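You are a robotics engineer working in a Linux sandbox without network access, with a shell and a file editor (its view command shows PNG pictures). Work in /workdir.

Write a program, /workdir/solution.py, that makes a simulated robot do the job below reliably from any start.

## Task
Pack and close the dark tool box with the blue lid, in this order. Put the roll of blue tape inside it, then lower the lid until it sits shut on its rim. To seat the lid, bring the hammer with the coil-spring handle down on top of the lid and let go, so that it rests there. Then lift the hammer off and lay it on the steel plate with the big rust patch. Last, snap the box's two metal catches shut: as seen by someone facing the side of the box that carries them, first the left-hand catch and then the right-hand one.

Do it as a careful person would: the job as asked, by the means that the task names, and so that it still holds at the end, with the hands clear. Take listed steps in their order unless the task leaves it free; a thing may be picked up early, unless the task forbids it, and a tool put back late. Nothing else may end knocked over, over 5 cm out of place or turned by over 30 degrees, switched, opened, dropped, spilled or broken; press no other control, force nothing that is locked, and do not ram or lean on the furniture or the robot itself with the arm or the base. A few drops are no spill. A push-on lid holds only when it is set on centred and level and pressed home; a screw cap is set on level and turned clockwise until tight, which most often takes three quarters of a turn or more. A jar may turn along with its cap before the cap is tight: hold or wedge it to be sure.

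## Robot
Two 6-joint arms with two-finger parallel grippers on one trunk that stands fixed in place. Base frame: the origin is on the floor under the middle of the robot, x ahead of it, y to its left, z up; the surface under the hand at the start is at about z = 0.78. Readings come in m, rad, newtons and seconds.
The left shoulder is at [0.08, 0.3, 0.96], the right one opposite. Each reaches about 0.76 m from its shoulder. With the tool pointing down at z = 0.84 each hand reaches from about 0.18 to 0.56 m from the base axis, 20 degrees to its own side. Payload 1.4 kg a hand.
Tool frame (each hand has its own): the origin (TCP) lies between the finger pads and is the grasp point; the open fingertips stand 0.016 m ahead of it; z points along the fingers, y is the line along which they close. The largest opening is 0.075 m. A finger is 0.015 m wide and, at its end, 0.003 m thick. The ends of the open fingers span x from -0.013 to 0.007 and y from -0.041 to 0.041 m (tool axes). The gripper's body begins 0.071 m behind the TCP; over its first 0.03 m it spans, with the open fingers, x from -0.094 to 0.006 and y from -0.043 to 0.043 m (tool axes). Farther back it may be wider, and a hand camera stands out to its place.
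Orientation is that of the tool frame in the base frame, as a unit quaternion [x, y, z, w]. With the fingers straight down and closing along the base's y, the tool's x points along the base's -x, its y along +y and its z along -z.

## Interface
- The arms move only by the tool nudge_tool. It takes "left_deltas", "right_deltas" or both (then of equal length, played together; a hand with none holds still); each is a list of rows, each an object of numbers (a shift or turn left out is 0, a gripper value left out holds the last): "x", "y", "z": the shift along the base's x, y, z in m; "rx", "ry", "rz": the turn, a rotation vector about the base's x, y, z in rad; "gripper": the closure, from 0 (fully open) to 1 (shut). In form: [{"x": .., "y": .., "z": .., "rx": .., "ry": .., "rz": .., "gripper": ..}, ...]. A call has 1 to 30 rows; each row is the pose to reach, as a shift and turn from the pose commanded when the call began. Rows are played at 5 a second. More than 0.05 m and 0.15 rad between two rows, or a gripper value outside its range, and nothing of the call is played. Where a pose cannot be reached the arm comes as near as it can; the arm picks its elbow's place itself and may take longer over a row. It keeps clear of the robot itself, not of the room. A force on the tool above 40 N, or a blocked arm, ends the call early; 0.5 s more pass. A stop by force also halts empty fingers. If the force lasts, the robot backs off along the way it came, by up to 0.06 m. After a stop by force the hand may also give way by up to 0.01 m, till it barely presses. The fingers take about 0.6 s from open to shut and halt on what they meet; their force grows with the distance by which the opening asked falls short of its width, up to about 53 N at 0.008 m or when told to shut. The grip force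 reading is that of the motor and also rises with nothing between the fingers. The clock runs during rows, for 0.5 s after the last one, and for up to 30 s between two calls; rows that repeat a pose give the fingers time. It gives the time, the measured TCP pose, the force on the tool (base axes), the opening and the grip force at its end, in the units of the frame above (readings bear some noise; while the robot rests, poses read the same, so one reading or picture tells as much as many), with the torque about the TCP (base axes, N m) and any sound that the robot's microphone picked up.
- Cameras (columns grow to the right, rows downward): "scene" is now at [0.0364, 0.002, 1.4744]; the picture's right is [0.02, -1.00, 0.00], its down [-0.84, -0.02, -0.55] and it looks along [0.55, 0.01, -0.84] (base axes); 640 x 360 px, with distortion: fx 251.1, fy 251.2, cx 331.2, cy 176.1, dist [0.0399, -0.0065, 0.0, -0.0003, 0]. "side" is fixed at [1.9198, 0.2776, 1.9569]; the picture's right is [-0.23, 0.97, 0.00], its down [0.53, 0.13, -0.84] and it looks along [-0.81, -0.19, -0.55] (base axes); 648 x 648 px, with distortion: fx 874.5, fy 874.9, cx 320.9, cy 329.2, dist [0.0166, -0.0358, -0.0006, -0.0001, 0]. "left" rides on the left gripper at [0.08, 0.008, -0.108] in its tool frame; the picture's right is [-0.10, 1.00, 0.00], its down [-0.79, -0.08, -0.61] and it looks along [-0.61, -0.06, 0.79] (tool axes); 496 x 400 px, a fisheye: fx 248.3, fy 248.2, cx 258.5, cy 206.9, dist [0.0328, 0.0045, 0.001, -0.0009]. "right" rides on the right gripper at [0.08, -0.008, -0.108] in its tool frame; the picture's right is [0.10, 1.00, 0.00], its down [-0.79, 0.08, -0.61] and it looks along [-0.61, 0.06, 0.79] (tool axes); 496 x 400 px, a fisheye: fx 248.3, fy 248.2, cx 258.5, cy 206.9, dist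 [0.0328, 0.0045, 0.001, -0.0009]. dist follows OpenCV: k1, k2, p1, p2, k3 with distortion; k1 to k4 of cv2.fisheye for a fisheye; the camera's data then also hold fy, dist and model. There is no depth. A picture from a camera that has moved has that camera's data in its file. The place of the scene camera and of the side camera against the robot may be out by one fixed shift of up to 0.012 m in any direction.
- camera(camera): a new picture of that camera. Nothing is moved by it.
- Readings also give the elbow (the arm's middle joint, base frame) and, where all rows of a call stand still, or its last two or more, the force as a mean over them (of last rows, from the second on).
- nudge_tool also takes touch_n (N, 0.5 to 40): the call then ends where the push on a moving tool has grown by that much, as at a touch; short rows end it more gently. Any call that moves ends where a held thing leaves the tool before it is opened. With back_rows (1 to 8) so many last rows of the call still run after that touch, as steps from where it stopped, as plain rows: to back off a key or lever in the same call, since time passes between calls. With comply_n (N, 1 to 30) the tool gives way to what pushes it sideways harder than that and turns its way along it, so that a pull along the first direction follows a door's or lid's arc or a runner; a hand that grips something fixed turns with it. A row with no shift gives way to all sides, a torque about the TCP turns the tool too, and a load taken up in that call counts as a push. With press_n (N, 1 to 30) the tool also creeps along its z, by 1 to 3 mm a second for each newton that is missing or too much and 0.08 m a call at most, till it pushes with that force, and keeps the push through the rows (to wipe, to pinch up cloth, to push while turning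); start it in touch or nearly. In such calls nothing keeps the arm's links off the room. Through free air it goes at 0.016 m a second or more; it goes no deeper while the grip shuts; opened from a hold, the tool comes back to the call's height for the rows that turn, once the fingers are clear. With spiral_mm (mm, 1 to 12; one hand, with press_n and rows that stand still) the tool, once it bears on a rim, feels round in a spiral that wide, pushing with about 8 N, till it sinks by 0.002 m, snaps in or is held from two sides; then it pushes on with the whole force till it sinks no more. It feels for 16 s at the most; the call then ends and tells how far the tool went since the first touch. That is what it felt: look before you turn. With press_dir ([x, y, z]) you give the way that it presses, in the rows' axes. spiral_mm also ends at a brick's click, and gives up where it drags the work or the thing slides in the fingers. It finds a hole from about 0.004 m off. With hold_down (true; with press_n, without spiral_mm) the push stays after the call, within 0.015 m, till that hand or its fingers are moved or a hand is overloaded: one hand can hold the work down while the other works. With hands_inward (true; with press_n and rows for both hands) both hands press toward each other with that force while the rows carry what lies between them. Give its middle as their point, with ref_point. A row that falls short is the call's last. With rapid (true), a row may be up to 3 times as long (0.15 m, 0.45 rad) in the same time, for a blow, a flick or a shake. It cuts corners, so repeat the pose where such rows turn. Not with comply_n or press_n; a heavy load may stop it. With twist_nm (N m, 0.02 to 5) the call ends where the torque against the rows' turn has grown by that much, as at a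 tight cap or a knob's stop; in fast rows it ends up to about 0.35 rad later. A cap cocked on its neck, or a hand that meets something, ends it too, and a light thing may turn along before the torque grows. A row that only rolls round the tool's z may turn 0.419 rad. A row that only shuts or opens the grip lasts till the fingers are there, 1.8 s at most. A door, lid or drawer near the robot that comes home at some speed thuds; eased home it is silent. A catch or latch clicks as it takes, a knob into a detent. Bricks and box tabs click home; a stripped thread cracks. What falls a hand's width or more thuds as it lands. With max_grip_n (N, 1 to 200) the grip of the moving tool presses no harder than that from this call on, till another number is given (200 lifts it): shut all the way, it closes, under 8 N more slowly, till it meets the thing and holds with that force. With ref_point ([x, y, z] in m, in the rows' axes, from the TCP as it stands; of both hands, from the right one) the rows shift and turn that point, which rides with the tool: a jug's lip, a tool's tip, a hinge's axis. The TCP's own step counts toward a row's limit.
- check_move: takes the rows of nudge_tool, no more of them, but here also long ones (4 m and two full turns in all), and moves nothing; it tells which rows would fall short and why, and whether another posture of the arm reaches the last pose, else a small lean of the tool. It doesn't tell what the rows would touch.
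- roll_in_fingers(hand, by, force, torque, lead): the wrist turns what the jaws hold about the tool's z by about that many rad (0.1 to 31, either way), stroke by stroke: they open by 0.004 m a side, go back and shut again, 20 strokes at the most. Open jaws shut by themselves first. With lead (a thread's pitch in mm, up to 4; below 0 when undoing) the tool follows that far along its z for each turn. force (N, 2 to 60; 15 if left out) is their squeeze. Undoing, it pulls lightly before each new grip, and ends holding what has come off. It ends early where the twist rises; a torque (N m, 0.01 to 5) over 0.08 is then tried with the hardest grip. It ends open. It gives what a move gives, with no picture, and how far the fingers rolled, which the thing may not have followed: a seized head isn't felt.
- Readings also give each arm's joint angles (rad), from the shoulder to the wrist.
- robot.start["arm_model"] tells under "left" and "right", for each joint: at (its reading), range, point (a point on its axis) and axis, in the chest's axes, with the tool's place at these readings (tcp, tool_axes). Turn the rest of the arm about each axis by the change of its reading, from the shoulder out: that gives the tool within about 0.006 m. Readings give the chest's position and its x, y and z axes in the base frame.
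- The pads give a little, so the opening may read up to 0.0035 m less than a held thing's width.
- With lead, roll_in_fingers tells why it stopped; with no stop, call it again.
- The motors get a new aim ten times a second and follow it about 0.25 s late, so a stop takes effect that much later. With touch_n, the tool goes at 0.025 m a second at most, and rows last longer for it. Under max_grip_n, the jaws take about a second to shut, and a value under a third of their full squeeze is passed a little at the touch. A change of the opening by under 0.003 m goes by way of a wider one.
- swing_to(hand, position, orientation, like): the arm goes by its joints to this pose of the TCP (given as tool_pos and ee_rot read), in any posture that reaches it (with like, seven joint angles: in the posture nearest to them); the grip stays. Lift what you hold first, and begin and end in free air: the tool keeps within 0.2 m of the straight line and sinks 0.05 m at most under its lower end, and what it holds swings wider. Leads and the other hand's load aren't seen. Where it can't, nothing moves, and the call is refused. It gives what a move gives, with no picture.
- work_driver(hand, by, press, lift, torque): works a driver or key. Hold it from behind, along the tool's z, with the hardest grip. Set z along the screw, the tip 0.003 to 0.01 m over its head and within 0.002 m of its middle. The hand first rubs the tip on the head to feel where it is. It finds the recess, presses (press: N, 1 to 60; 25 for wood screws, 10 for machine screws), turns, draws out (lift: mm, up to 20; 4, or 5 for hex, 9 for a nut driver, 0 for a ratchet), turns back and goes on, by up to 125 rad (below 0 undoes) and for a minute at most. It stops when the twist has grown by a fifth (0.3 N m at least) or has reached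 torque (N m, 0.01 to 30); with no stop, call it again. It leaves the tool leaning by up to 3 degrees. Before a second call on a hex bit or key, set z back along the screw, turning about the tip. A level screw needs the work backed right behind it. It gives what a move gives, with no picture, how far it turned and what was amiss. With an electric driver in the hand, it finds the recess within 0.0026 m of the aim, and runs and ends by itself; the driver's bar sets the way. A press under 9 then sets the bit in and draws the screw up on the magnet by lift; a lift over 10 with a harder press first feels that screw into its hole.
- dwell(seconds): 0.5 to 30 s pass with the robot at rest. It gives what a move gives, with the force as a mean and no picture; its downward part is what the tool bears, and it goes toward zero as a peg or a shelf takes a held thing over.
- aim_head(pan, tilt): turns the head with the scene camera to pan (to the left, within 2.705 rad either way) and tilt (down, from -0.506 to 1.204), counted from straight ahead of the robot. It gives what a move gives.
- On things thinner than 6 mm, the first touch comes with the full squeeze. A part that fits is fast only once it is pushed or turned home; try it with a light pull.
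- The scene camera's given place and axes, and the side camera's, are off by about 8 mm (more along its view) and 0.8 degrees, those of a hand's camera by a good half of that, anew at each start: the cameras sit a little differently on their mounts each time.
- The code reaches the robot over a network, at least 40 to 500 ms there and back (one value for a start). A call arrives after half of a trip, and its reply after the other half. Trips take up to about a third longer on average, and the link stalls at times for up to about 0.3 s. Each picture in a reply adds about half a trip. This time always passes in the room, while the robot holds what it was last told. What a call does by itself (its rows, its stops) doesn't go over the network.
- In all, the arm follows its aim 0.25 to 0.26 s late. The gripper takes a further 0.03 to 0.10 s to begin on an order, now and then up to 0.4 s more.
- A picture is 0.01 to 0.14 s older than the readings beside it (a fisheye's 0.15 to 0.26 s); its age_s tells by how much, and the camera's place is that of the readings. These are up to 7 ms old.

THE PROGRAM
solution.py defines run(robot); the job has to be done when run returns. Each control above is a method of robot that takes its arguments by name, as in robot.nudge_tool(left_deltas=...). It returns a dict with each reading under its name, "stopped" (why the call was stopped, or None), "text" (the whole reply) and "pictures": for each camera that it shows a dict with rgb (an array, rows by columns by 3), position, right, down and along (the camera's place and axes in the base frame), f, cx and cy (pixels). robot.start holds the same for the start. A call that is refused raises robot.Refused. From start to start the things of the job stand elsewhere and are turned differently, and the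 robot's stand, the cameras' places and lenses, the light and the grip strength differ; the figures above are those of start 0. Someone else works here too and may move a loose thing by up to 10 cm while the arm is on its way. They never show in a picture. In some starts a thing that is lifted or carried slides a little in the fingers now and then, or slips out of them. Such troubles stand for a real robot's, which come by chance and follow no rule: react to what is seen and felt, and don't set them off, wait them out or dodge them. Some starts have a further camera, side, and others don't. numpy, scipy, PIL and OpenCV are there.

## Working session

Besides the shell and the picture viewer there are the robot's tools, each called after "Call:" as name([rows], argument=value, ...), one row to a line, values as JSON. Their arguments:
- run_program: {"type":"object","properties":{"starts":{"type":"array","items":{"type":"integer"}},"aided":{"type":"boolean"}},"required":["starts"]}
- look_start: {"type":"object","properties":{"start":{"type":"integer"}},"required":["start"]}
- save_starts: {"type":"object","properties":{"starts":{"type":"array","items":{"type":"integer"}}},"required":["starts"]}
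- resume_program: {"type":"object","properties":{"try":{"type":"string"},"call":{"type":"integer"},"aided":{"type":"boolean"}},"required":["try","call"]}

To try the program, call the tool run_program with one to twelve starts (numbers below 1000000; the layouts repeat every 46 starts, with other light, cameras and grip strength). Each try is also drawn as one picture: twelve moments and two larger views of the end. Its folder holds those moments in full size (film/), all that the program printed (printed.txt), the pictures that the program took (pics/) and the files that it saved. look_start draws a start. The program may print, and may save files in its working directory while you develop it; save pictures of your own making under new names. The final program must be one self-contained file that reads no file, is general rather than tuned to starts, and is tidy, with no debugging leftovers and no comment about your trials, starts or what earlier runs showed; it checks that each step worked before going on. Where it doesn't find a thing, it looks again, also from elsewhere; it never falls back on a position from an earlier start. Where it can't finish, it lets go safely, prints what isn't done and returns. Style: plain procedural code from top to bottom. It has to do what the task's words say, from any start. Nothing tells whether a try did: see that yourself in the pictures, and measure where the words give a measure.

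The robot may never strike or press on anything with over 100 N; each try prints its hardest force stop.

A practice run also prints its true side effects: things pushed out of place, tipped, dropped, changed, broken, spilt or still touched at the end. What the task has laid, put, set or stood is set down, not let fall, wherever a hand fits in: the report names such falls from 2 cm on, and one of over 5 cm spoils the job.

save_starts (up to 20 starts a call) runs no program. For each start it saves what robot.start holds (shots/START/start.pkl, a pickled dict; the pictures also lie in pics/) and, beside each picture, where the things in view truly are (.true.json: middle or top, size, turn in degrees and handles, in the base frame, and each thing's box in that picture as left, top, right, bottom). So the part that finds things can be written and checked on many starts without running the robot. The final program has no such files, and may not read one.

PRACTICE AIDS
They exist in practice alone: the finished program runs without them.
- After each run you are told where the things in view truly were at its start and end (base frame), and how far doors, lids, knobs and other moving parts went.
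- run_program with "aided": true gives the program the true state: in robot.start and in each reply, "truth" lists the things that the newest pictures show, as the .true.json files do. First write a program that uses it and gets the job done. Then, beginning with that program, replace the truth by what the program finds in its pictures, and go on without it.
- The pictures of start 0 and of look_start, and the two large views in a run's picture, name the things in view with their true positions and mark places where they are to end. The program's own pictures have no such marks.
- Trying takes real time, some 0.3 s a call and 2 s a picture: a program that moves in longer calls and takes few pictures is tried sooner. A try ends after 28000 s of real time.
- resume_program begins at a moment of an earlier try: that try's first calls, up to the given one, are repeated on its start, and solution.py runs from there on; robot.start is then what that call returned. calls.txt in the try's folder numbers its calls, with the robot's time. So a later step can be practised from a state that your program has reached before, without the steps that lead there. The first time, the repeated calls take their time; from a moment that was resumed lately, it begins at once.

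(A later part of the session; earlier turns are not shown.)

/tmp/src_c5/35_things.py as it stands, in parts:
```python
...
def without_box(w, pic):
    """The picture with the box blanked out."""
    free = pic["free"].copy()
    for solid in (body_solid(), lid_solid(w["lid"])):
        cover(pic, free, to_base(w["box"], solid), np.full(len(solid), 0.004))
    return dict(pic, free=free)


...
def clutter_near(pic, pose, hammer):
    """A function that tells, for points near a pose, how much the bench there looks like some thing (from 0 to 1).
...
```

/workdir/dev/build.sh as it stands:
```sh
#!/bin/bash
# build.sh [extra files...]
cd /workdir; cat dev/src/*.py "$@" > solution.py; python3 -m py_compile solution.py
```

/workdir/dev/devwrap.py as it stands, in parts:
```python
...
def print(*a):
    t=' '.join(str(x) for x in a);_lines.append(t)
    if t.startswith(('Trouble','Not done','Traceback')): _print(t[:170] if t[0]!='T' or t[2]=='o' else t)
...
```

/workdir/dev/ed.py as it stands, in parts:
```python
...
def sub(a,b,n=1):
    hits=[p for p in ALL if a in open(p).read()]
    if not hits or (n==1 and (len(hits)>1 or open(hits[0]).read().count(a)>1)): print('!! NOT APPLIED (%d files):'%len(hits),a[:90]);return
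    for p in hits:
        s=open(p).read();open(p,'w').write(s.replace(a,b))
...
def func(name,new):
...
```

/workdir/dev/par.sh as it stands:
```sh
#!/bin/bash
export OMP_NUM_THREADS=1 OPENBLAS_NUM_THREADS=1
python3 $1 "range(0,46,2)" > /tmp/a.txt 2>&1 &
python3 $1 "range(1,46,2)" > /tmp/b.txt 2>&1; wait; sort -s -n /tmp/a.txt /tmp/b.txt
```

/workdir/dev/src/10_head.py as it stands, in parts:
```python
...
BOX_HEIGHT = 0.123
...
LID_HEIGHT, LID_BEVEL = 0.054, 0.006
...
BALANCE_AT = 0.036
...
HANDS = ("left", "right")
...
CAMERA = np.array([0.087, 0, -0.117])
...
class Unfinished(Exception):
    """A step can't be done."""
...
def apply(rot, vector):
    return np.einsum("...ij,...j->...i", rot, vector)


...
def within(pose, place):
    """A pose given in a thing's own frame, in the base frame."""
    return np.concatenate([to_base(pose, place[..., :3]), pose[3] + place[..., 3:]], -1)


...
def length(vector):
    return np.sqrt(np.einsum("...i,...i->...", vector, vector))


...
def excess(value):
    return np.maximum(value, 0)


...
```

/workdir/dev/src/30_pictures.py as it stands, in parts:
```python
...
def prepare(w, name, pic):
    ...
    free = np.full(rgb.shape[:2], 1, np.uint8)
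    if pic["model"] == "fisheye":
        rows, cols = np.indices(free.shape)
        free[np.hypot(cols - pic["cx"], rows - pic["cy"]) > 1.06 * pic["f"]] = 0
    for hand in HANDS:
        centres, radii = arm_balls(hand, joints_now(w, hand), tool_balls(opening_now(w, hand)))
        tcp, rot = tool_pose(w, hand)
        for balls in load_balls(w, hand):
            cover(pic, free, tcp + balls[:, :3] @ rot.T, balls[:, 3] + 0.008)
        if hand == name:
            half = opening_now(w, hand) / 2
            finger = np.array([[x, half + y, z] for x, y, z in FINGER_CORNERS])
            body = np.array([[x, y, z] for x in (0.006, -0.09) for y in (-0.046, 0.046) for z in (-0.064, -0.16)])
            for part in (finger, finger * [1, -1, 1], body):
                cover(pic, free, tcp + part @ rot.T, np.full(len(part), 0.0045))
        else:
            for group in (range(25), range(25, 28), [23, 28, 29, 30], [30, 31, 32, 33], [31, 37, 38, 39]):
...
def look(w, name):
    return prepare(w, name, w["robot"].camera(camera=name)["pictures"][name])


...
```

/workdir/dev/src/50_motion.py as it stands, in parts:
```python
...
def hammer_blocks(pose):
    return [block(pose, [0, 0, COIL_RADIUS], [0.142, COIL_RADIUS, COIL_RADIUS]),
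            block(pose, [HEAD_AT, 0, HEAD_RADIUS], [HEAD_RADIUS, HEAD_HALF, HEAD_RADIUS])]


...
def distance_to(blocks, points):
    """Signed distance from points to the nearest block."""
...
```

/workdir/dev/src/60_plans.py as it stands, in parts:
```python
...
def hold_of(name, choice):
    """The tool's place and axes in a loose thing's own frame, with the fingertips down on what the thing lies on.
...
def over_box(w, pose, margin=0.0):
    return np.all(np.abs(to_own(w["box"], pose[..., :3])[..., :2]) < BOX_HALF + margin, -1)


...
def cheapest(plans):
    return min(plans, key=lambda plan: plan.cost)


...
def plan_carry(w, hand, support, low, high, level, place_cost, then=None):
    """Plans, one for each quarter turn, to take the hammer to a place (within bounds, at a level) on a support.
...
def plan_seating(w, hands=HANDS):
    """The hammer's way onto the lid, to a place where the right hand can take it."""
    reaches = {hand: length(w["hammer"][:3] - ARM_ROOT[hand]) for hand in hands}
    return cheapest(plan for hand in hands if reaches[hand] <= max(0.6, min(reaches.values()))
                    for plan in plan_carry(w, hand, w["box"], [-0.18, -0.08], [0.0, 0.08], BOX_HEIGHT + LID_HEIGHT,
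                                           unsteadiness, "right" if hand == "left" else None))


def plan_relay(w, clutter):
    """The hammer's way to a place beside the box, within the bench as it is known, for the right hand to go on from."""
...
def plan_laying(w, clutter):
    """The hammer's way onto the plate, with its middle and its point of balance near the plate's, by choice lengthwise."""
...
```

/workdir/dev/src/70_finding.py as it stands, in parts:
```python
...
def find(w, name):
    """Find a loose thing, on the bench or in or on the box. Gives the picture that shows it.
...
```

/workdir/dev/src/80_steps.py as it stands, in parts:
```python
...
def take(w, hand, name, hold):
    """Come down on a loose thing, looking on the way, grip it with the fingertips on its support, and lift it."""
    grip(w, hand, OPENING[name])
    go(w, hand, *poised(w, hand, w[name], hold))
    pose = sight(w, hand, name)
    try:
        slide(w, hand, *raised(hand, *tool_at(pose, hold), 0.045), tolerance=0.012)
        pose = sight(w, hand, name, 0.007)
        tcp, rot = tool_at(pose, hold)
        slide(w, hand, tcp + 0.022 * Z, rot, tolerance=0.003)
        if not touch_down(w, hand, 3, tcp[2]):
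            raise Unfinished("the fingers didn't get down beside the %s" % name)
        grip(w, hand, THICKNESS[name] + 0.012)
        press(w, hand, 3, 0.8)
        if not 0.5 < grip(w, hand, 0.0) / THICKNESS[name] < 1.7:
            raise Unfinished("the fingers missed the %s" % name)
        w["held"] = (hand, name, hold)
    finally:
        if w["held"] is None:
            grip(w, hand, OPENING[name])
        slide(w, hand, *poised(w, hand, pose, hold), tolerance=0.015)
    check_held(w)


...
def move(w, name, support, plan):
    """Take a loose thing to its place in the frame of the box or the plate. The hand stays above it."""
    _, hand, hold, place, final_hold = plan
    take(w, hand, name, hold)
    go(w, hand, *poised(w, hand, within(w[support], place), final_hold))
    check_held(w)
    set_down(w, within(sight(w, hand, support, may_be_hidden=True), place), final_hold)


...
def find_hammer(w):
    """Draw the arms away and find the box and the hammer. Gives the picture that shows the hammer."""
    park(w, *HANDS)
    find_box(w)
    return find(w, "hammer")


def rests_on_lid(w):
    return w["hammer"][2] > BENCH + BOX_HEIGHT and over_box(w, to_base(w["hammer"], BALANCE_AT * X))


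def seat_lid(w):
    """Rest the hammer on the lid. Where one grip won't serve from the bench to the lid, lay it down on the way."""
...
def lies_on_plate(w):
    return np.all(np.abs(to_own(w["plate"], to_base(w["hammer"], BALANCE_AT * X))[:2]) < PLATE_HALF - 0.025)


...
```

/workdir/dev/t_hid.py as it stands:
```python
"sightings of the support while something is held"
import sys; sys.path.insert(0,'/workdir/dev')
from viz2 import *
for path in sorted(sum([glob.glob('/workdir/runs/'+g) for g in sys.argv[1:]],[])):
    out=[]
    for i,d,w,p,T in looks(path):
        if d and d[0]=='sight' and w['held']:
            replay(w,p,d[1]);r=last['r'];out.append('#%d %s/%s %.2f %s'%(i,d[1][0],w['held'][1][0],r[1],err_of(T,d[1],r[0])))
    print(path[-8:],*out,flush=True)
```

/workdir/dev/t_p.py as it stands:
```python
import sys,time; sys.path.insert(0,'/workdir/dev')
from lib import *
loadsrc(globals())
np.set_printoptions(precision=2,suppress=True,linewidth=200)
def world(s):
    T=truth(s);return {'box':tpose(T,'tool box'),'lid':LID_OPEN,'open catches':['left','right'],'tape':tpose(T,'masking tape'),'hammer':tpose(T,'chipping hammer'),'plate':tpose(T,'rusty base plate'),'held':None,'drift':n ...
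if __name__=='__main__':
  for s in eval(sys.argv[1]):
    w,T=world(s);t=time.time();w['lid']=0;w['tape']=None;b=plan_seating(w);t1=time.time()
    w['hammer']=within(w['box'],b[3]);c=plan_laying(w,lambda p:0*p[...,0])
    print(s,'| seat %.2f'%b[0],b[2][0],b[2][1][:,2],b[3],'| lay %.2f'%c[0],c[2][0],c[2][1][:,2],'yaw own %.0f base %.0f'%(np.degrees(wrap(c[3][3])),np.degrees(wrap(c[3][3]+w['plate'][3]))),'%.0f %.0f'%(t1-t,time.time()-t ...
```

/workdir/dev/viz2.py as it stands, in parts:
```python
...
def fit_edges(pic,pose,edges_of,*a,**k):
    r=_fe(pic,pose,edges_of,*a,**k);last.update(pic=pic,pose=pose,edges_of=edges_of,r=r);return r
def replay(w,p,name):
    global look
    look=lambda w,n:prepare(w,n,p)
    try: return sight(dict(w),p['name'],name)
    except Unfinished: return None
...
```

View /workdir/dev/m0.png

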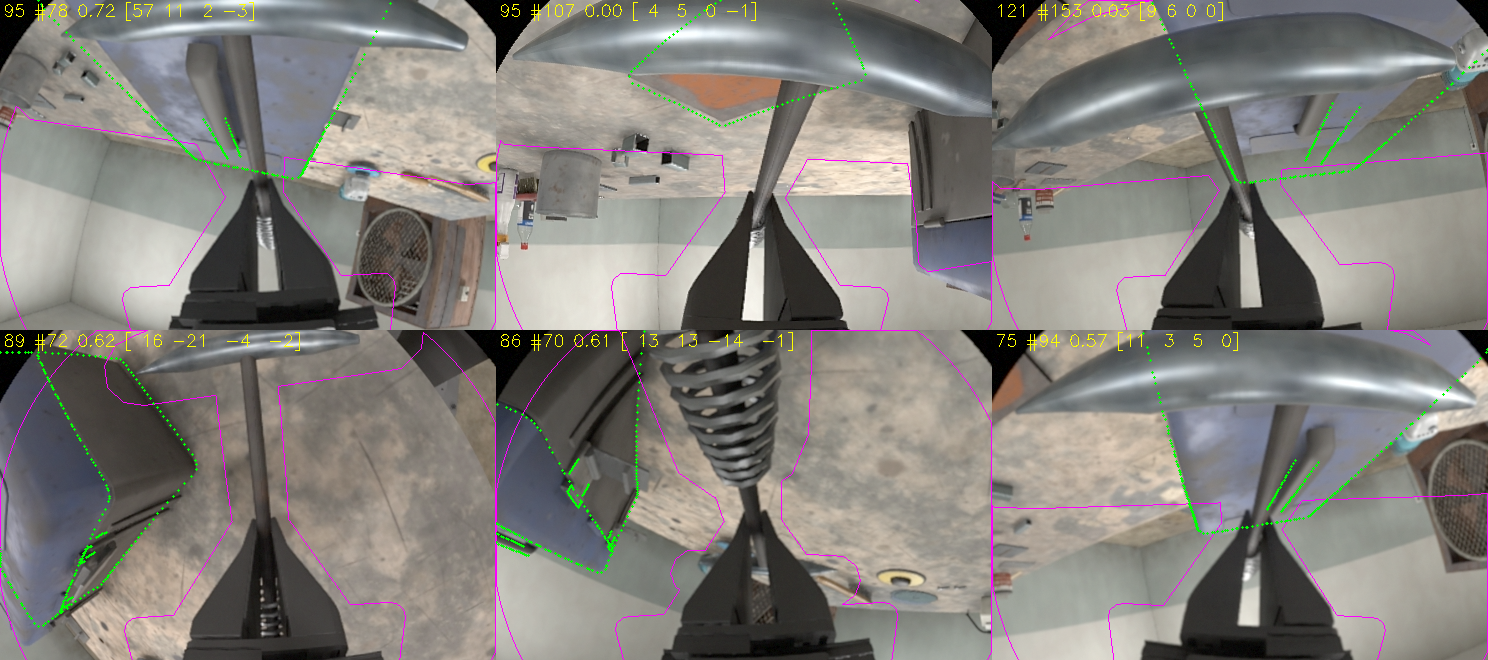

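```bash
cd /workdir; python3 - <<'E'
exec(open('/workdir/dev/ed.py').read())
sub('balls[:, 3] + 0.008)','balls[:, 3])')
func('sight','''
def sight(w, camera, name, shift=0.018):
    """Look closely at a thing whose place is known to within a shift. Gives the pose to aim that camera's hand at."""
    pic, believed = look(w, camera), w[name]
    on_box = over_box(w, believed, 0.02)
    if not on_box:
        pic = without_box(w, pic)
    edges_of, twist, enough = {"box": (partial(box_edges, lid=w["lid"]), 0.04, 0.45),
                               "tape": (tape_edges, 1e-4, 0.5),
                               "hammer": (partial(hammer_edges, on_box=on_box), 0.06, 0.4),
                               "plate": (plate_edges, 0.1, 0.6)}[name]
    guess = believed
    for _ in range(3):
        pose, score, _ = fit_edges(pic, guess, edges_of, shift, twist)
        last, guess = guess, np.r_[pose[:2], believed[2], pose[3]]
        if length(guess[:2] - last[:2]) < 1.3 * shift:
            break
    if score < enough or length(guess[:2] - believed[:2]) > 4 * shift:
        raise Unfinished("the %s isn't where it was" % name)
    w[name] = guess
    return pose


def sight_past_load(w, hand, name):
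    """Look at the box or the plate. Where the hand's load hides it, what the head has seen of it must serve."""
    try:
        return sight(w, hand, name, 0.01)
    except Unfinished:
        return sight(w, "scene", name) if name == "box" else w[name]
''')
sub('sight(w, hand, support, may_be_hidden=True)','sight_past_load(w, hand, support)')
sub('pose = sight(w, hand, name, 0.007)','pose = sight(w, hand, name, 0.008)')
E
sed -i 's/^def replay(w,p,name):/def replay(w,p,name,*a):/; s/try: return sight(dict(w),p\[.name.\],name)/try: return sight(dict(w),p["name"],name,*a)/' dev/viz2.py
sed -i 's/replay(w,p,d\[1\]);r=last\[.r.\];out.append(.#%d %s\/%s %.2f %s.%(i,d\[1\]\[0\],w\[.held.\]\[1\]\[0\],r\[1\],err_of(T,d\[1\],r\[0\])))/ok=replay(w,p,d[1],0.01);r=last["r"];out.append("#%d %s\/%s %.2f %s"%(i,d[1][0],w["held"][1][0],r[1],"--" if ok is None else err_of(T,d[1],r[0])))/' dev/t_hid.py
export OMP_NUM_THREADS=1; (python3 dev/t_hid.py "012_*" > /tmp/a.txt 2>&1 & python3 dev/t_hid.py "013_*" > /tmp/b.txt 2>&1; wait); cat /tmp/a.txt /tmp/b.txt | cut -c1-230
```

```text
_start46 #26 b/t 0.98 [-13   1  12   0] #72 b/h 0.73 [-6  2  8  0] #101 p/h 1.00 [11 -2  9  0]
_start48 #24 b/t 0.98 [12 -1 -5 -2] #70 b/h 0.86 [8 3 3 1] #99 b/h 0.85 [ 6  1 -4  0] #128 p/h 0.00 --
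_start49 #24 b/t 0.70 --
_start65 #25 b/t 0.91 [ 0 -4  8  0] #72 b/h 0.63 [ 7 -9 -5 -1] #99 b/h 0.00 -- #129 p/h 0.00 --
_start75 #23 b/t 0.89 [  6  -2 -13  -1] #67 b/h 0.94 [ -3  -3 -11   0] #94 b/h 0.57 [-11  17  11   0] #124 p/h 0.00 --
_start82 #25 b/t 0.91 [-12  -5  -6   1] #68 b/h 0.00 -- #96 b/h 0.84 [ 7  0 -6  2] #124 p/h 0.00 --
_start86 #25 b/t 0.82 [ 9  5  4 -1] #70 b/h 0.61 [ 11  11 -14  -2] #99 b/h 0.74 [13  7 11 -1] #128 p/h 0.81 [ 6  0 -5  0]
_start89 #24 b/t 0.84 [-11  -1   9   1] #72 b/h 0.61 [ 16 -24  -6  -2] #108 b/h 0.67 [-2 -1  7  0] #137 p/h 0.00 --
3_start1 #25 b/t 0.94 [ 6 -7  2 -1] #70 b/h 0.65 [-1 -5  2  0] #98 p/h 0.00 --
_start10 #25 b/t 0.92 [ 9  8  6 -1] #70 b/h 0.76 [-1 -2  1  0] #102 p/h 0.98 [  1 -15  14  -2]
start121 #24 b/t 0.94 [ 7  0 -8 -1] #69 b/h 0.99 [ 2  7 -6  0] #97 b/h 0.38 -- #125 b/h 0.94 [ 1  2 -9  1] #153 b/h 0.13 -- #181 b/h 0.95 [ -1   3 -12   1]
start135 #25 b/t 0.91 [-5 -2 14  1] #72 b/h 0.77 [ -6 -12   1   0] #100 b/h 0.78 [ 2 -4  8  1] #128 p/h 0.00 --
_start18 #25 b/t 0.97 [-8  5  5  1] #71 b/h 0.73 [  3 -14  -4  -3] #96 b/h 0.89 [0 5 9 1] #125 p/h 0.99 [-7 -2 13  3]
_start26 #25 b/t 0.91 [ 13 -11  -3   0] #70 b/h 0.74 [11  4 -3  1] #98 b/h 0.65 [6 0 4 1] #128 p/h 0.00 --
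3_start4 #25 b/t 0.97 [ 6 11  1 -1] #70 b/h 0.72 [-3 -6  2  1] #98 p/h 0.98 [-7 -9 12 -2]
3_start5 #25 b/t 0.93 [ 4 -1 -2  2] #71 b/h 0.61 [-6 -4  9  1] #99 p/h 0.97 [ 0  4 -1  2]
3_start7 #24 b/t 1.00 [ 8 -7 -1  0] #69 b/h 0.72 [15  0 -3  0] #128 p/h 0.00 -- #158 p/h 0.93 [2 9 2 0]
3_start9 #24 b/t 0.95 [16 -3  1  0] #69 b/h 0.65 [ 24 -25   0   2] #103 p/h 0.00 --
_start94 #24 b/t 0.99 [13 -3 -3 -2] #68 b/h 0.82 [5 6 2 2] #98 b/h 0.78 [ 7 -1 -2 -1] #130 p/h 0.00 --
_start95 #24 b/t 0.93 [15  0 -6 -1] #78 b/h 0.78 [28  7 -4 -3] #107 p/h 0.00 --
```

```bash
cd /workdir; cat > dev/t_s.py <<'E'
import sys; sys.path.insert(0,'/workdir/dev')
from t_p import *
def show(b): 
    h=b[2];z=h[1][:,2];z2=b[4][1][:,2];c=h[0]+h[1]@CAMERA;return '%.2f %s %s p%.2f t%.2f'%(b[0],b[1][0],'H' if c[0]>h[0][0] else 'c',np.arcsin(z[0])*-np.sign(h[1][0,0]),np.arctan2(z[1],-z[2]))
if __name__=='__main__':
  for s in eval(sys.argv[1]):
    w,T=world(s);t=time.time();w['lid']=0;w['tape']=None;b=plan_seating(w);no=lambda p:0*p[...,0];txt='%d seat %s'%(s,show(b))
    if b[0]>1.1:
        r=plan_relay(w,no);w2=dict(w,hammer=within(w['box'],r[3]));b2=plan_seating(w2);txt+=' | relay %s then %s'%(show(r),show(b2))
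        if r[0]<b[0]-0.3: b=b2
    c=plan_laying(dict(w,hammer=within(w['box'],b[3])),no)
    print(txt,'| lay',show(c),'%.0fs'%(time.time()-t),flush=True)
E
time dev/par.sh dev/t_s.py
```

```text
Still running in the background as job /tmp/bash_jobs.1000/deae9953f312 (pid 5343).
```

```bash
cat /tmp/bash_jobs.1000/deae9953f312/stdout | cut -c1-150; cat /tmp/bash_jobs.1000/deae9953f312/stderr
```

```text
0 seat 1.63 l c p0.55 t0.12 | relay 1.77 l c p0.56 t0.06 then 0.93 l c p-0.26 t0.15 | lay 0.27 r c p0.48 t0.21 38s
1 seat 0.75 l H p0.54 t0.20 | lay 0.42 r H p0.58 t-0.13 12s
2 seat 1.65 l c p0.35 t-0.52 | relay 0.43 l c p0.14 t0.02 then 0.43 r H p0.57 t-0.19 | lay 0.41 r H p0.57 t-0.19 40s
3 seat 0.90 l H p0.57 t0.30 | lay 0.57 r H p0.60 t-0.09 11s
4 seat 0.70 l H p0.57 t0.30 | lay 0.19 r H p0.33 t-0.05 10s
5 seat 0.85 l H p0.60 t0.31 | lay 0.26 r H p0.42 t-0.08 10s
6 seat 0.59 l H p0.55 t0.23 | lay 0.14 r H p0.22 t-0.10 10s
7 seat 0.79 l H p0.55 t0.23 | lay 0.44 r H p0.55 t-0.14 10s
8 seat 1.20 l c p-0.01 t0.32 | relay 1.10 l H p-0.08 t0.24 then 0.79 l H p0.54 t0.19 | lay 0.35 r H p0.57 t-0.03 36s
9 seat 1.10 l H p0.60 t0.43 | relay 0.52 l H p0.11 t0.27 then 0.29 r H p0.48 t-0.05 | lay 0.26 r H p0.47 t-0.04 39s
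10 seat 0.63 l c p-0.28 t0.22 | lay 0.22 r H p0.37 t-0.03 9s
11 seat 1.07 l H p-0.21 t0.15 | lay 0.18 r H p0.32 t0.07 10s
12 seat 1.24 l H p0.18 t-0.39 | relay 0.62 l H p0.07 t-0.15 then 0.76 l H p0.55 t0.23 | lay 0.38 r H p0.55 t-0.12 38s
13 seat 1.31 l H p0.66 t0.34 | relay 0.34 l H p0.07 t-0.00 then 0.34 r H p0.53 t-0.11 | lay 0.32 r H p0.53 t-0.11 37s
14 seat 0.57 l H p0.52 t0.12 | lay 0.52 r H p0.49 t-0.07 12s
15 seat 0.82 l H p0.55 t0.23 | lay 0.45 r H p0.60 t-0.15 12s
16 seat 1.24 l c p-0.18 t0.39 | relay 0.16 l H p0.07 t-0.00 then 0.10 r H p0.12 t-0.01 | lay 1.02 r H p0.18 t-0.07 46s
17 seat 0.92 l H p0.63 t0.36 | lay 0.21 r H p0.36 t-0.07 10s
18 seat 1.59 l H p0.42 t-0.51 | relay 0.47 l H p0.07 t-0.28 then 0.15 r H p0.23 t-0.05 | lay 0.12 r H p0.21 t-0.05 43s
19 seat 1.86 l H p0.50 t0.60 | relay 0.75 l c p0.38 t0.33 then 0.75 r H p0.73 t-0.10 | lay 0.68 r H p0.73 t-0.10 43s
20 seat 0.96 l c p-0.07 t0.27 | lay 0.25 r H p0.44 t-0.00 11s
21 seat 0.83 l H p0.59 t0.40 | lay 0.38 r H p0.20 t-0.03 12s
22 seat 0.40 l H p0.24 t0.19 | lay 0.21 r H p0.34 t-0.07 11s
23 seat 0.60 l H p0.54 t0.14 | lay 0.23 r H p0.36 t-0.15 12s
24 seat 0.78 l H p0.58 t0.33 | lay 0.22 r H p0.38 t-0.04 10s
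25 seat 0.67 l H p0.60 t0.16 | lay 0.23 r H p0.32 t-0.17 11s
26 seat 1.18 l c p0.49 t0.15 | relay 0.30 l c p0.40 t0.02 then 0.28 r H p0.48 t-0.05 | lay 0.26 r H p0.46 t-0.08 40s
27 seat 0.51 l H p0.51 t0.12 | lay 0.24 r H p0.37 t-0.11 12s
28 seat 0.68 l c p-0.13 t0.27 | lay 0.34 r H p0.51 t-0.04 10s
29 seat 1.85 l c p0.48 t0.25 | relay 0.92 l c p0.25 t0.00 then 0.93 r H p0.64 t-0.34 | lay 0.78 r H p0.60 t-0.46 44s
30 seat 1.54 l H p0.58 t-0.29 | relay 0.68 l H p0.08 t-0.13 then 1.13 l H p0.64 t0.29 | lay 0.59 r H p0.66 t-0.20 39s
31 seat 1.13 l H p0.69 t0.24 | relay 0.50 l H p0.12 t0.14 then 0.50 r H p0.60 t-0.18 | lay 0.45 r H p0.56 t-0.25 43s
32 seat 0.88 l H p0.28 t0.29 | lay 0.62 r H p0.46 t-0.05 11s
33 seat 1.15 l H p0.61 t0.43 | relay 0.39 l H p0.07 t0.00 then 0.39 r H p0.57 t-0.04 | lay 0.36 r H p0.58 t-0.06 43s
34 seat 1.45 l c p-0.19 t-0.45 | relay 0.28 l H p0.05 t-0.04 then 0.23 r H p0.40 t-0.05 | lay 0.46 r H p0.39 t-0.05 42s
35 seat 0.79 l c p0.26 t0.48 | lay 0.14 r H p0.24 t0.02 11s
36 seat 2.20 l H p0.65 t-0.58 | relay 0.36 l c p0.14 t-0.10 then 0.36 r H p0.55 t-0.03 | lay 0.42 r H p0.55 t-0.04 43s
37 seat 0.85 l H p0.62 t0.20 | lay 0.38 r H p0.48 t-0.05 12s
38 seat 1.03 l H p0.53 t-0.09 | lay 0.70 r H p0.67 t-0.30 12s
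39 seat 0.64 l H p0.55 t0.23 | lay 0.32 r H p0.20 t-0.30 11s
40 seat 2.56 l c p-0.05 t-0.60 | relay 0.41 l c p0.47 t-0.00 then 0.40 r H p0.58 t0.05 | lay 0.38 r H p0.58 t0.03 47s
41 seat 1.21 l c p0.49 t0.17 | relay 0.46 l H p-0.13 t0.10 then 0.83 l H p0.56 t0.25 | lay 0.51 r H p0.57 t-0.14 39s
42 seat 0.58 l H p0.53 t0.14 | lay 0.28 r H p0.46 t-0.08 12s
43 seat 2.16 l c p0.47 t0.53 | relay 0.57 l c p0.48 t0.27 then 0.52 r H p0.62 t-0.13 | lay 0.48 r H p0.63 t-0.11 42s
44 seat 0.92 l H p0.25 t0.46 | lay 0.32 r H p0.50 t-0.06 12s
45 seat 0.56 l H p0.50 t0.06 | lay 0.31 r H p0.51 t-0.14 10s

real	9m44.480s
user	16m44.388s
sys	0m44.758s
```

```bash
cd /workdir; python3 - <<'E'
exec(open('/workdir/dev/ed.py').read())
func('hammer_hold_cost','''
def hammer_hold_cost(choice):
    """Near the point of balance, with the camera well clear of the coil or the head, and little tilt."""
    point, rot = hold_of("hammer", choice)
    gap = distance_to(hammer_blocks(np.zeros(4)), point + apply(rot, CAMERA)) - 0.022
    return (100 * excess(0.012 - gap) + 30 * excess(0.028 - gap) + 0.3 * ((choice[:, 3] - BALANCE_AT) / 0.025) ** 2
            + 1.5 * choice[:, 2] ** 2 + 0.2 * choice[:, 1] ** 2)
''')
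func('plan_seating','''
def plan_seating(w, hands=HANDS):
    """The hammer's way onto the lid, to a place where the right hand can take it."""
    return cheapest(plan for hand in hands
                    for plan in plan_carry(w, hand, w["box"], [-0.18, -0.08], [0.0, 0.08], BOX_HEIGHT + LID_HEIGHT,
                                           unsteadiness, "right" if hand == "left" else None))
''')
func('lay_hammer','''
def lay_hammer(w):
    """Take the hammer off the lid and lay it on the plate."""
    find_hammer(w)
    clutter = clutter_near(without_box(w, find(w, "plate")), w["plate"], w["hammer"])
    if not lies_on_plate(w):
        plan = plan_laying(w, clutter)
        if plan.cost > 2 and not rests_on_lid(w):
            seat_lid(w)                           # it has come to lie beyond the right hand's reach
            plan = plan_laying(w, clutter)
        move(w, "hammer", "plate", plan)
        find_hammer(w)
        find(w, "plate")
        if not lies_on_plate(w):
            raise Unfinished("the hammer doesn't lie well on the plate")
    w["heard"] = ""
''')
E
dev/build.sh dev/devwrap.py
```

```text
(no output)
```

Call:
run_program(starts=[18,121,11,12,13,14,15,17,21,22,23,24], aided=true)

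```text
start 18: the program ran to its end; ended at 411 s after 165 calls; force stops 0; side effects: none; picture: runs/014_start18/film.png
truly, at the start (base frame, m): masking tape middle [0.313, -0.019, 0.792], turned 90.0 degrees; tool box middle [0.52, -0.188, 0.841], turned 180.0 degrees; tool box lid middle [0.52, -0.363, 0.998], turned to 105.0 degrees (shut 0.0, open 105.0); chipping hammer middle [0.601, 0.097, 0.794], turned 72.0 degrees; rusty base plate middle [0.521, -0.467, 0.784], turned -43.0 degrees; left tool box catch middle [0.632, -0.058, 0.879], turned to 90.0 degrees (shut 0.0, open 90.0); right tool box catch middle [0.408, -0.058, 0.879], turned to 90.0 degrees (shut 0.0, open 90.0); fine grinding disc middle [0.498, 0.42, 0.789], turned 120.0 degrees; small bolt middle [0.414, 0.5, 0.784], turned 90.0 degrees; small bolt middle [0.374, 0.5, 0.784], turned 90.0 degrees; wire brush middle [0.65, 0.45, 0.8], turned 90.0 degrees; fibre sanding disc middle [0.518, 0.581, 0.782], turned 120.0 degrees; fibre sanding disc middle [0.509, 0.591, 0.784], turned 160.0 degrees; fibre sanding disc middle [0.538, 0.634, 0.781], turned 90.0 degrees; flat file middle [0.73, 0.458, 0.789], turned 90.0 degrees; tube offcut middle [0.51, -0.62, 0.792], turned 110.0 degrees
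truly, at the end (base frame, m): masking tape middle [0.399, -0.19, 0.796], turned -59.0 degrees; tool box middle [0.511, -0.198, 0.841], turned 177.0 degrees; tool box lid middle [0.511, -0.196, 0.947], turned to -0.0 degrees (shut 0.0, open 105.0); chipping hammer middle [0.497, -0.458, 0.801], turned -13.0 degrees; rusty base plate middle [0.521, -0.467, 0.784], turned -43.0 degrees; left tool box catch middle [0.629, -0.09, 0.901], turned to 0.0 degrees (shut 0.0, open 90.0); right tool box catch middle [0.405, -0.078, 0.901], turned to 0.0 degrees (shut 0.0, open 90.0); small bolt middle [0.374, 0.5, 0.784], turned 90.0 degrees; small bolt middle [0.414, 0.5, 0.784], turned 90.0 degrees; fine grinding disc middle [0.498, 0.42, 0.789], turned 120.0 degrees; fibre sanding disc middle [0.509, 0.591, 0.784], turned 160.0 degrees; fibre sanding disc middle [0.518, 0.581, 0.782], turned 120.0 degrees; tube offcut middle [0.51, -0.62, 0.792], turned 110.0 degrees; vice jaw middle [0.198, -0.86, 0.85], slid to -0.0 (shut 0.0, open 0.08); fibre sanding disc middle [0.538, 0.634, 0.781], turned 90.0 degrees; vice screw bar middle [0.123, -0.86, 0.826], turned to -0.0 degrees (shut 0.0, open 200.0)
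truly, parts that move: tool box lid turns from 0 (shut) to 105 (open) degrees: 105 at the start, -0 to 105 on the way, -0 at the end; left tool box catch turns from 0 (shut) to 90 (open) degrees: 90 at the start, -0 to 90 on the way, 0 at the end; right tool box catch turns from 0 (shut) to 90 (open) degrees: 90 at the start, -0 to 90 on the way, 0 at the end; vice jaw slides from 0 (shut) to 80 (open) mm: -0 at the start, -0 to -0 on the way, -0 at the end; vice screw bar turns from 0 (shut) to 200 (open) degrees: -0 at the start, -0 to -0 on the way, -0 at the end; socket switch turns from -10 (shut) to 10 (open) degrees: 10 at the start, 10 to 10 on the way, 10 at the end; spindle lock button slides from 0 (shut) to 4 (open) mm: -0 at the start, -0 to -0 on the way, -0 at the end
Trouble, trying to put the tape in the box: the tape isn't where it was

start 121: the program ran to its end; ended at 615 s after 276 calls; force stops 0; side effects: tool box was pushed out of place; picture: runs/014_start121/film.png
truly, at the start (base frame, m): masking tape middle [0.308, 0.072, 0.792], turned -47.0 degrees; tool box middle [0.654, 0.052, 0.841], turned 160.0 degrees; tool box lid middle [0.593, -0.112, 0.998], turned to 105.0 degrees (shut 0.0, open 105.0); chipping hammer middle [0.455, 0.354, 0.794], turned -20.0 degrees; rusty base plate middle [0.453, -0.232, 0.784], turned -103.0 degrees; left tool box catch middle [0.804, 0.134, 0.879], turned to 90.0 degrees (shut 0.0, open 90.0); right tool box catch middle [0.594, 0.212, 0.879], turned to 90.0 degrees (shut 0.0, open 90.0); tube offcut middle [0.51, -0.47, 0.792], turned 110.0 degrees; tube offcut middle [0.595, -0.45, 0.792], turned -170.0 degrees; tube offcut middle [0.55, -0.535, 0.792], turned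 150.0 degrees; fine grinding disc middle [0.498, 0.57, 0.789], turned 120.0 degrees; small bolt middle [0.374, 0.65, 0.784], turned 90.0 degrees; small bolt middle [0.414, 0.65, 0.784], turned 90.0 degrees; offcut tin middle [0.55, -0.67, 0.835], turned 90.0 degrees; coarse grinding disc middle [0.807, 0.333, 0.797], turned -171.0 degrees; wire brush middle [0.65, 0.6, 0.8], turned 90.0 degrees
truly, at the end (base frame, m): masking tape middle [0.635, -0.064, 0.796], turned 3.0 degrees; tool box middle [0.64, -0.065, 0.841], turned 166.0 degrees; tool box lid middle [0.64, -0.065, 0.952], turned to 3.1 degrees (shut 0.0, open 105.0); chipping hammer middle [0.441, -0.262, 0.801], turned 76.0 degrees; rusty base plate middle [0.453, -0.232, 0.784], turned -103.0 degrees; left tool box catch middle [0.777, 0.018, 0.901], turned to 0.0 degrees (shut 0.0, open 90.0); right tool box catch middle [0.559, 0.073, 0.901], turned to -0.0 degrees (shut 0.0, open 90.0); vice jaw middle [0.198, -0.71, 0.85], slid to -0.0 (shut 0.0, open 0.08); vice screw bar middle [0.123, -0.71, 0.826], turned to -0.0 degrees (shut 0.0, open 200.0); small bolt middle [0.374, 0.65, 0.784], turned 90.0 degrees; small bolt middle [0.414, 0.65, 0.784], turned 90.0 degrees; tube offcut middle [0.51, -0.47, 0.792], turned 110.0 degrees; fine grinding disc middle [0.498, 0.57, 0.789], turned 120.0 degrees; tube offcut middle [0.55, -0.535, 0.792], turned 150.0 degrees; offcut tin middle [0.55, -0.67, 0.835], turned 90.0 degrees; tube offcut middle [0.595, -0.45, 0.792], turned -170.0 degrees
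truly, parts that move: tool box lid turns from 0 (shut) to 105 (open) degrees: 105 at the start, -0 to 105 on the way, 3.1 at the end; left tool box catch turns from 0 (shut) to 90 (open) degrees: 90 at the start, 0 to 90 on the way, 0 at the end; right tool box catch turns from 0 (shut) to 90 (open) degrees: 90 at the start, -0 to 90 on the way, -0 at the end; vice jaw slides from 0 (shut) to 80 (open) mm: -0 at the start, -0 to -0 on the way, -0 at the end; vice screw bar turns from 0 (shut) to 200 (open) degrees: -0 at the start, -0 to -0 on the way, -0 at the end; spindle lock button slides from 0 (shut) to 4 (open) mm: -0 at the start, -0 to -0 on the way, -0 at the end; grinder switch slides from 0 (shut) to 10 (open) mm: -0 at the start, -0 to -0 on the way, -0 at the end; socket switch turns from -10 (shut) to 10 (open) degrees: 10 at the start, 10 to 10 on the way, 10 at the end
Trouble, trying to snap the left catch: the left catch hasn't taken
Trouble, trying to snap the left catch: the left catch hasn't taken
Trouble, trying to snap the left catch: the left catch hasn't taken

start 11: the program ran to its end; ended at 333 s after 148 calls; force stops 0; side effects: none; picture: runs/014_start11/film.png
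truly, at the start (base frame, m): masking tape middle [0.313, 0.135, 0.792], turned 90.0 degrees; tool box middle [0.52, -0.035, 0.841], turned 180.0 degrees; tool box lid middle [0.52, -0.21, 0.998], turned to 105.0 degrees (shut 0.0, open 105.0); chipping hammer middle [0.503, 0.23, 0.794], turned -91.0 degrees; rusty base plate middle [0.474, -0.343, 0.784], turned 117.0 degrees; left tool box catch middle [0.632, 0.095, 0.879], turned to 90.0 degrees (shut 0.0, open 90.0); right tool box catch middle [0.408, 0.095, 0.879], turned to 90.0 degrees (shut 0.0, open 90.0); fine grinding disc middle [0.498, 0.47, 0.789], turned 120.0 degrees; small bolt middle [0.414, 0.55, 0.784], turned 90.0 degrees; small bolt middle [0.374, 0.55, 0.784], turned 90.0 degrees; tube offcut middle [0.51, -0.57, 0.792], turned 110.0 degrees; tube offcut middle [0.595, -0.55, 0.792], turned -170.0 degrees; wire brush middle [0.65, 0.5, 0.8], turned 90.0 degrees; fibre sanding disc middle [0.518, 0.631, 0.782], turned 120.0 degrees; fibre sanding disc middle [0.509, 0.641, 0.784], turned 160.0 degrees; tube offcut middle [0.55, -0.635, 0.792], turned 150.0 degrees
truly, at the end (base frame, m): masking tape middle [0.496, -0.053, 0.796], turned 21.0 degrees; tool box middle [0.521, -0.035, 0.841], turned 180.0 degrees; tool box lid middle [0.521, -0.033, 0.947], turned to -0.0 degrees (shut 0.0, open 105.0); chipping hammer middle [0.491, -0.365, 0.801], turned 126.0 degrees; rusty base plate middle [0.474, -0.343, 0.784], turned 117.0 degrees; left tool box catch middle [0.633, 0.079, 0.901], turned to 0.0 degrees (shut 0.0, open 90.0); right tool box catch middle [0.409, 0.079, 0.901], turned to 0.0 degrees (shut 0.0, open 90.0); socket switch middle [0.274, 0.695, 0.834], turned to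 10.0 degrees (shut -10.0, open 10.0); small bolt middle [0.374, 0.55, 0.784], turned 90.0 degrees; small bolt middle [0.414, 0.55, 0.784], turned 90.0 degrees; vice jaw middle [0.198, -0.81, 0.85], slid to -0.0 (shut 0.0, open 0.08); fine grinding disc middle [0.498, 0.47, 0.789], turned 120.0 degrees; vice screw bar middle [0.123, -0.81, 0.826], turned to -0.0 degrees (shut 0.0, open 200.0); tube offcut middle [0.51, -0.57, 0.792], turned 110.0 degrees; fibre sanding disc middle [0.509, 0.641, 0.784], turned 160.0 degrees; fibre sanding disc middle [0.518, 0.631, 0.782], turned 120.0 degrees
truly, parts that move: tool box lid turns from 0 (shut) to 105 (open) degrees: 105 at the start, -0 to 105 on the way, -0 at the end; left tool box catch turns from 0 (shut) to 90 (open) degrees: 90 at the start, -0 to 90 on the way, 0 at the end; right tool box catch turns from 0 (shut) to 90 (open) degrees: 90 at the start, -0 to 90 on the way, 0 at the end; socket switch turns from -10 (shut) to 10 (open) degrees: 10 at the start, 10 to 10 on the way, 10 at the end; vice jaw slides from 0 (shut) to 80 (open) mm: -0 at the start, -0 to -0 on the way, -0 at the end; vice screw bar turns from 0 (shut) to 200 (open) degrees: -0 at the start, -0 to -0 on the way, -0 at the end; spindle lock button slides from 0 (shut) to 4 (open) mm: -0 at the start, -0 to -0 on the way, -0 at the end

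start 12: the program ran to its end; ended at 358 s after 147 calls; force stops 0; side effects: none; picture: runs/014_start12/film.png
truly, at the start (base frame, m): masking tape middle [0.382, 0.182, 0.792], turned 146.0 degrees; tool box middle [0.564, -0.07, 0.841], turned 180.0 degrees; tool box lid middle [0.564, -0.245, 0.998], turned to 105.0 degrees (shut 0.0, open 105.0); chipping hammer middle [0.581, 0.2, 0.794], turned 80.0 degrees; rusty base plate middle [0.396, -0.319, 0.784], turned -179.0 degrees; left tool box catch middle [0.676, 0.06, 0.879], turned to 90.0 degrees (shut 0.0, open 90.0); right tool box catch middle [0.452, 0.06, 0.879], turned to 90.0 degrees (shut 0.0, open 90.0); small bolt middle [0.474, 0.55, 0.784], turned 90.0 degrees; fine grinding disc middle [0.598, 0.47, 0.789], turned 120.0 degrees; small bolt middle [0.514, 0.55, 0.784], turned 90.0 degrees; tube offcut middle [0.61, -0.57, 0.792], turned 110.0 degrees; tube offcut middle [0.695, -0.55, 0.792], turned -170.0 degrees; tube offcut middle [0.65, -0.635, 0.792], turned 150.0 degrees; socket switch middle [0.374, 0.695, 0.834], turned to 10.0 degrees (shut -10.0, open 10.0); fibre sanding disc middle [0.618, 0.631, 0.782], turned 120.0 degrees; vice jaw middle [0.298, -0.81, 0.85], slid to -0.0 (shut 0.0, open 0.08)
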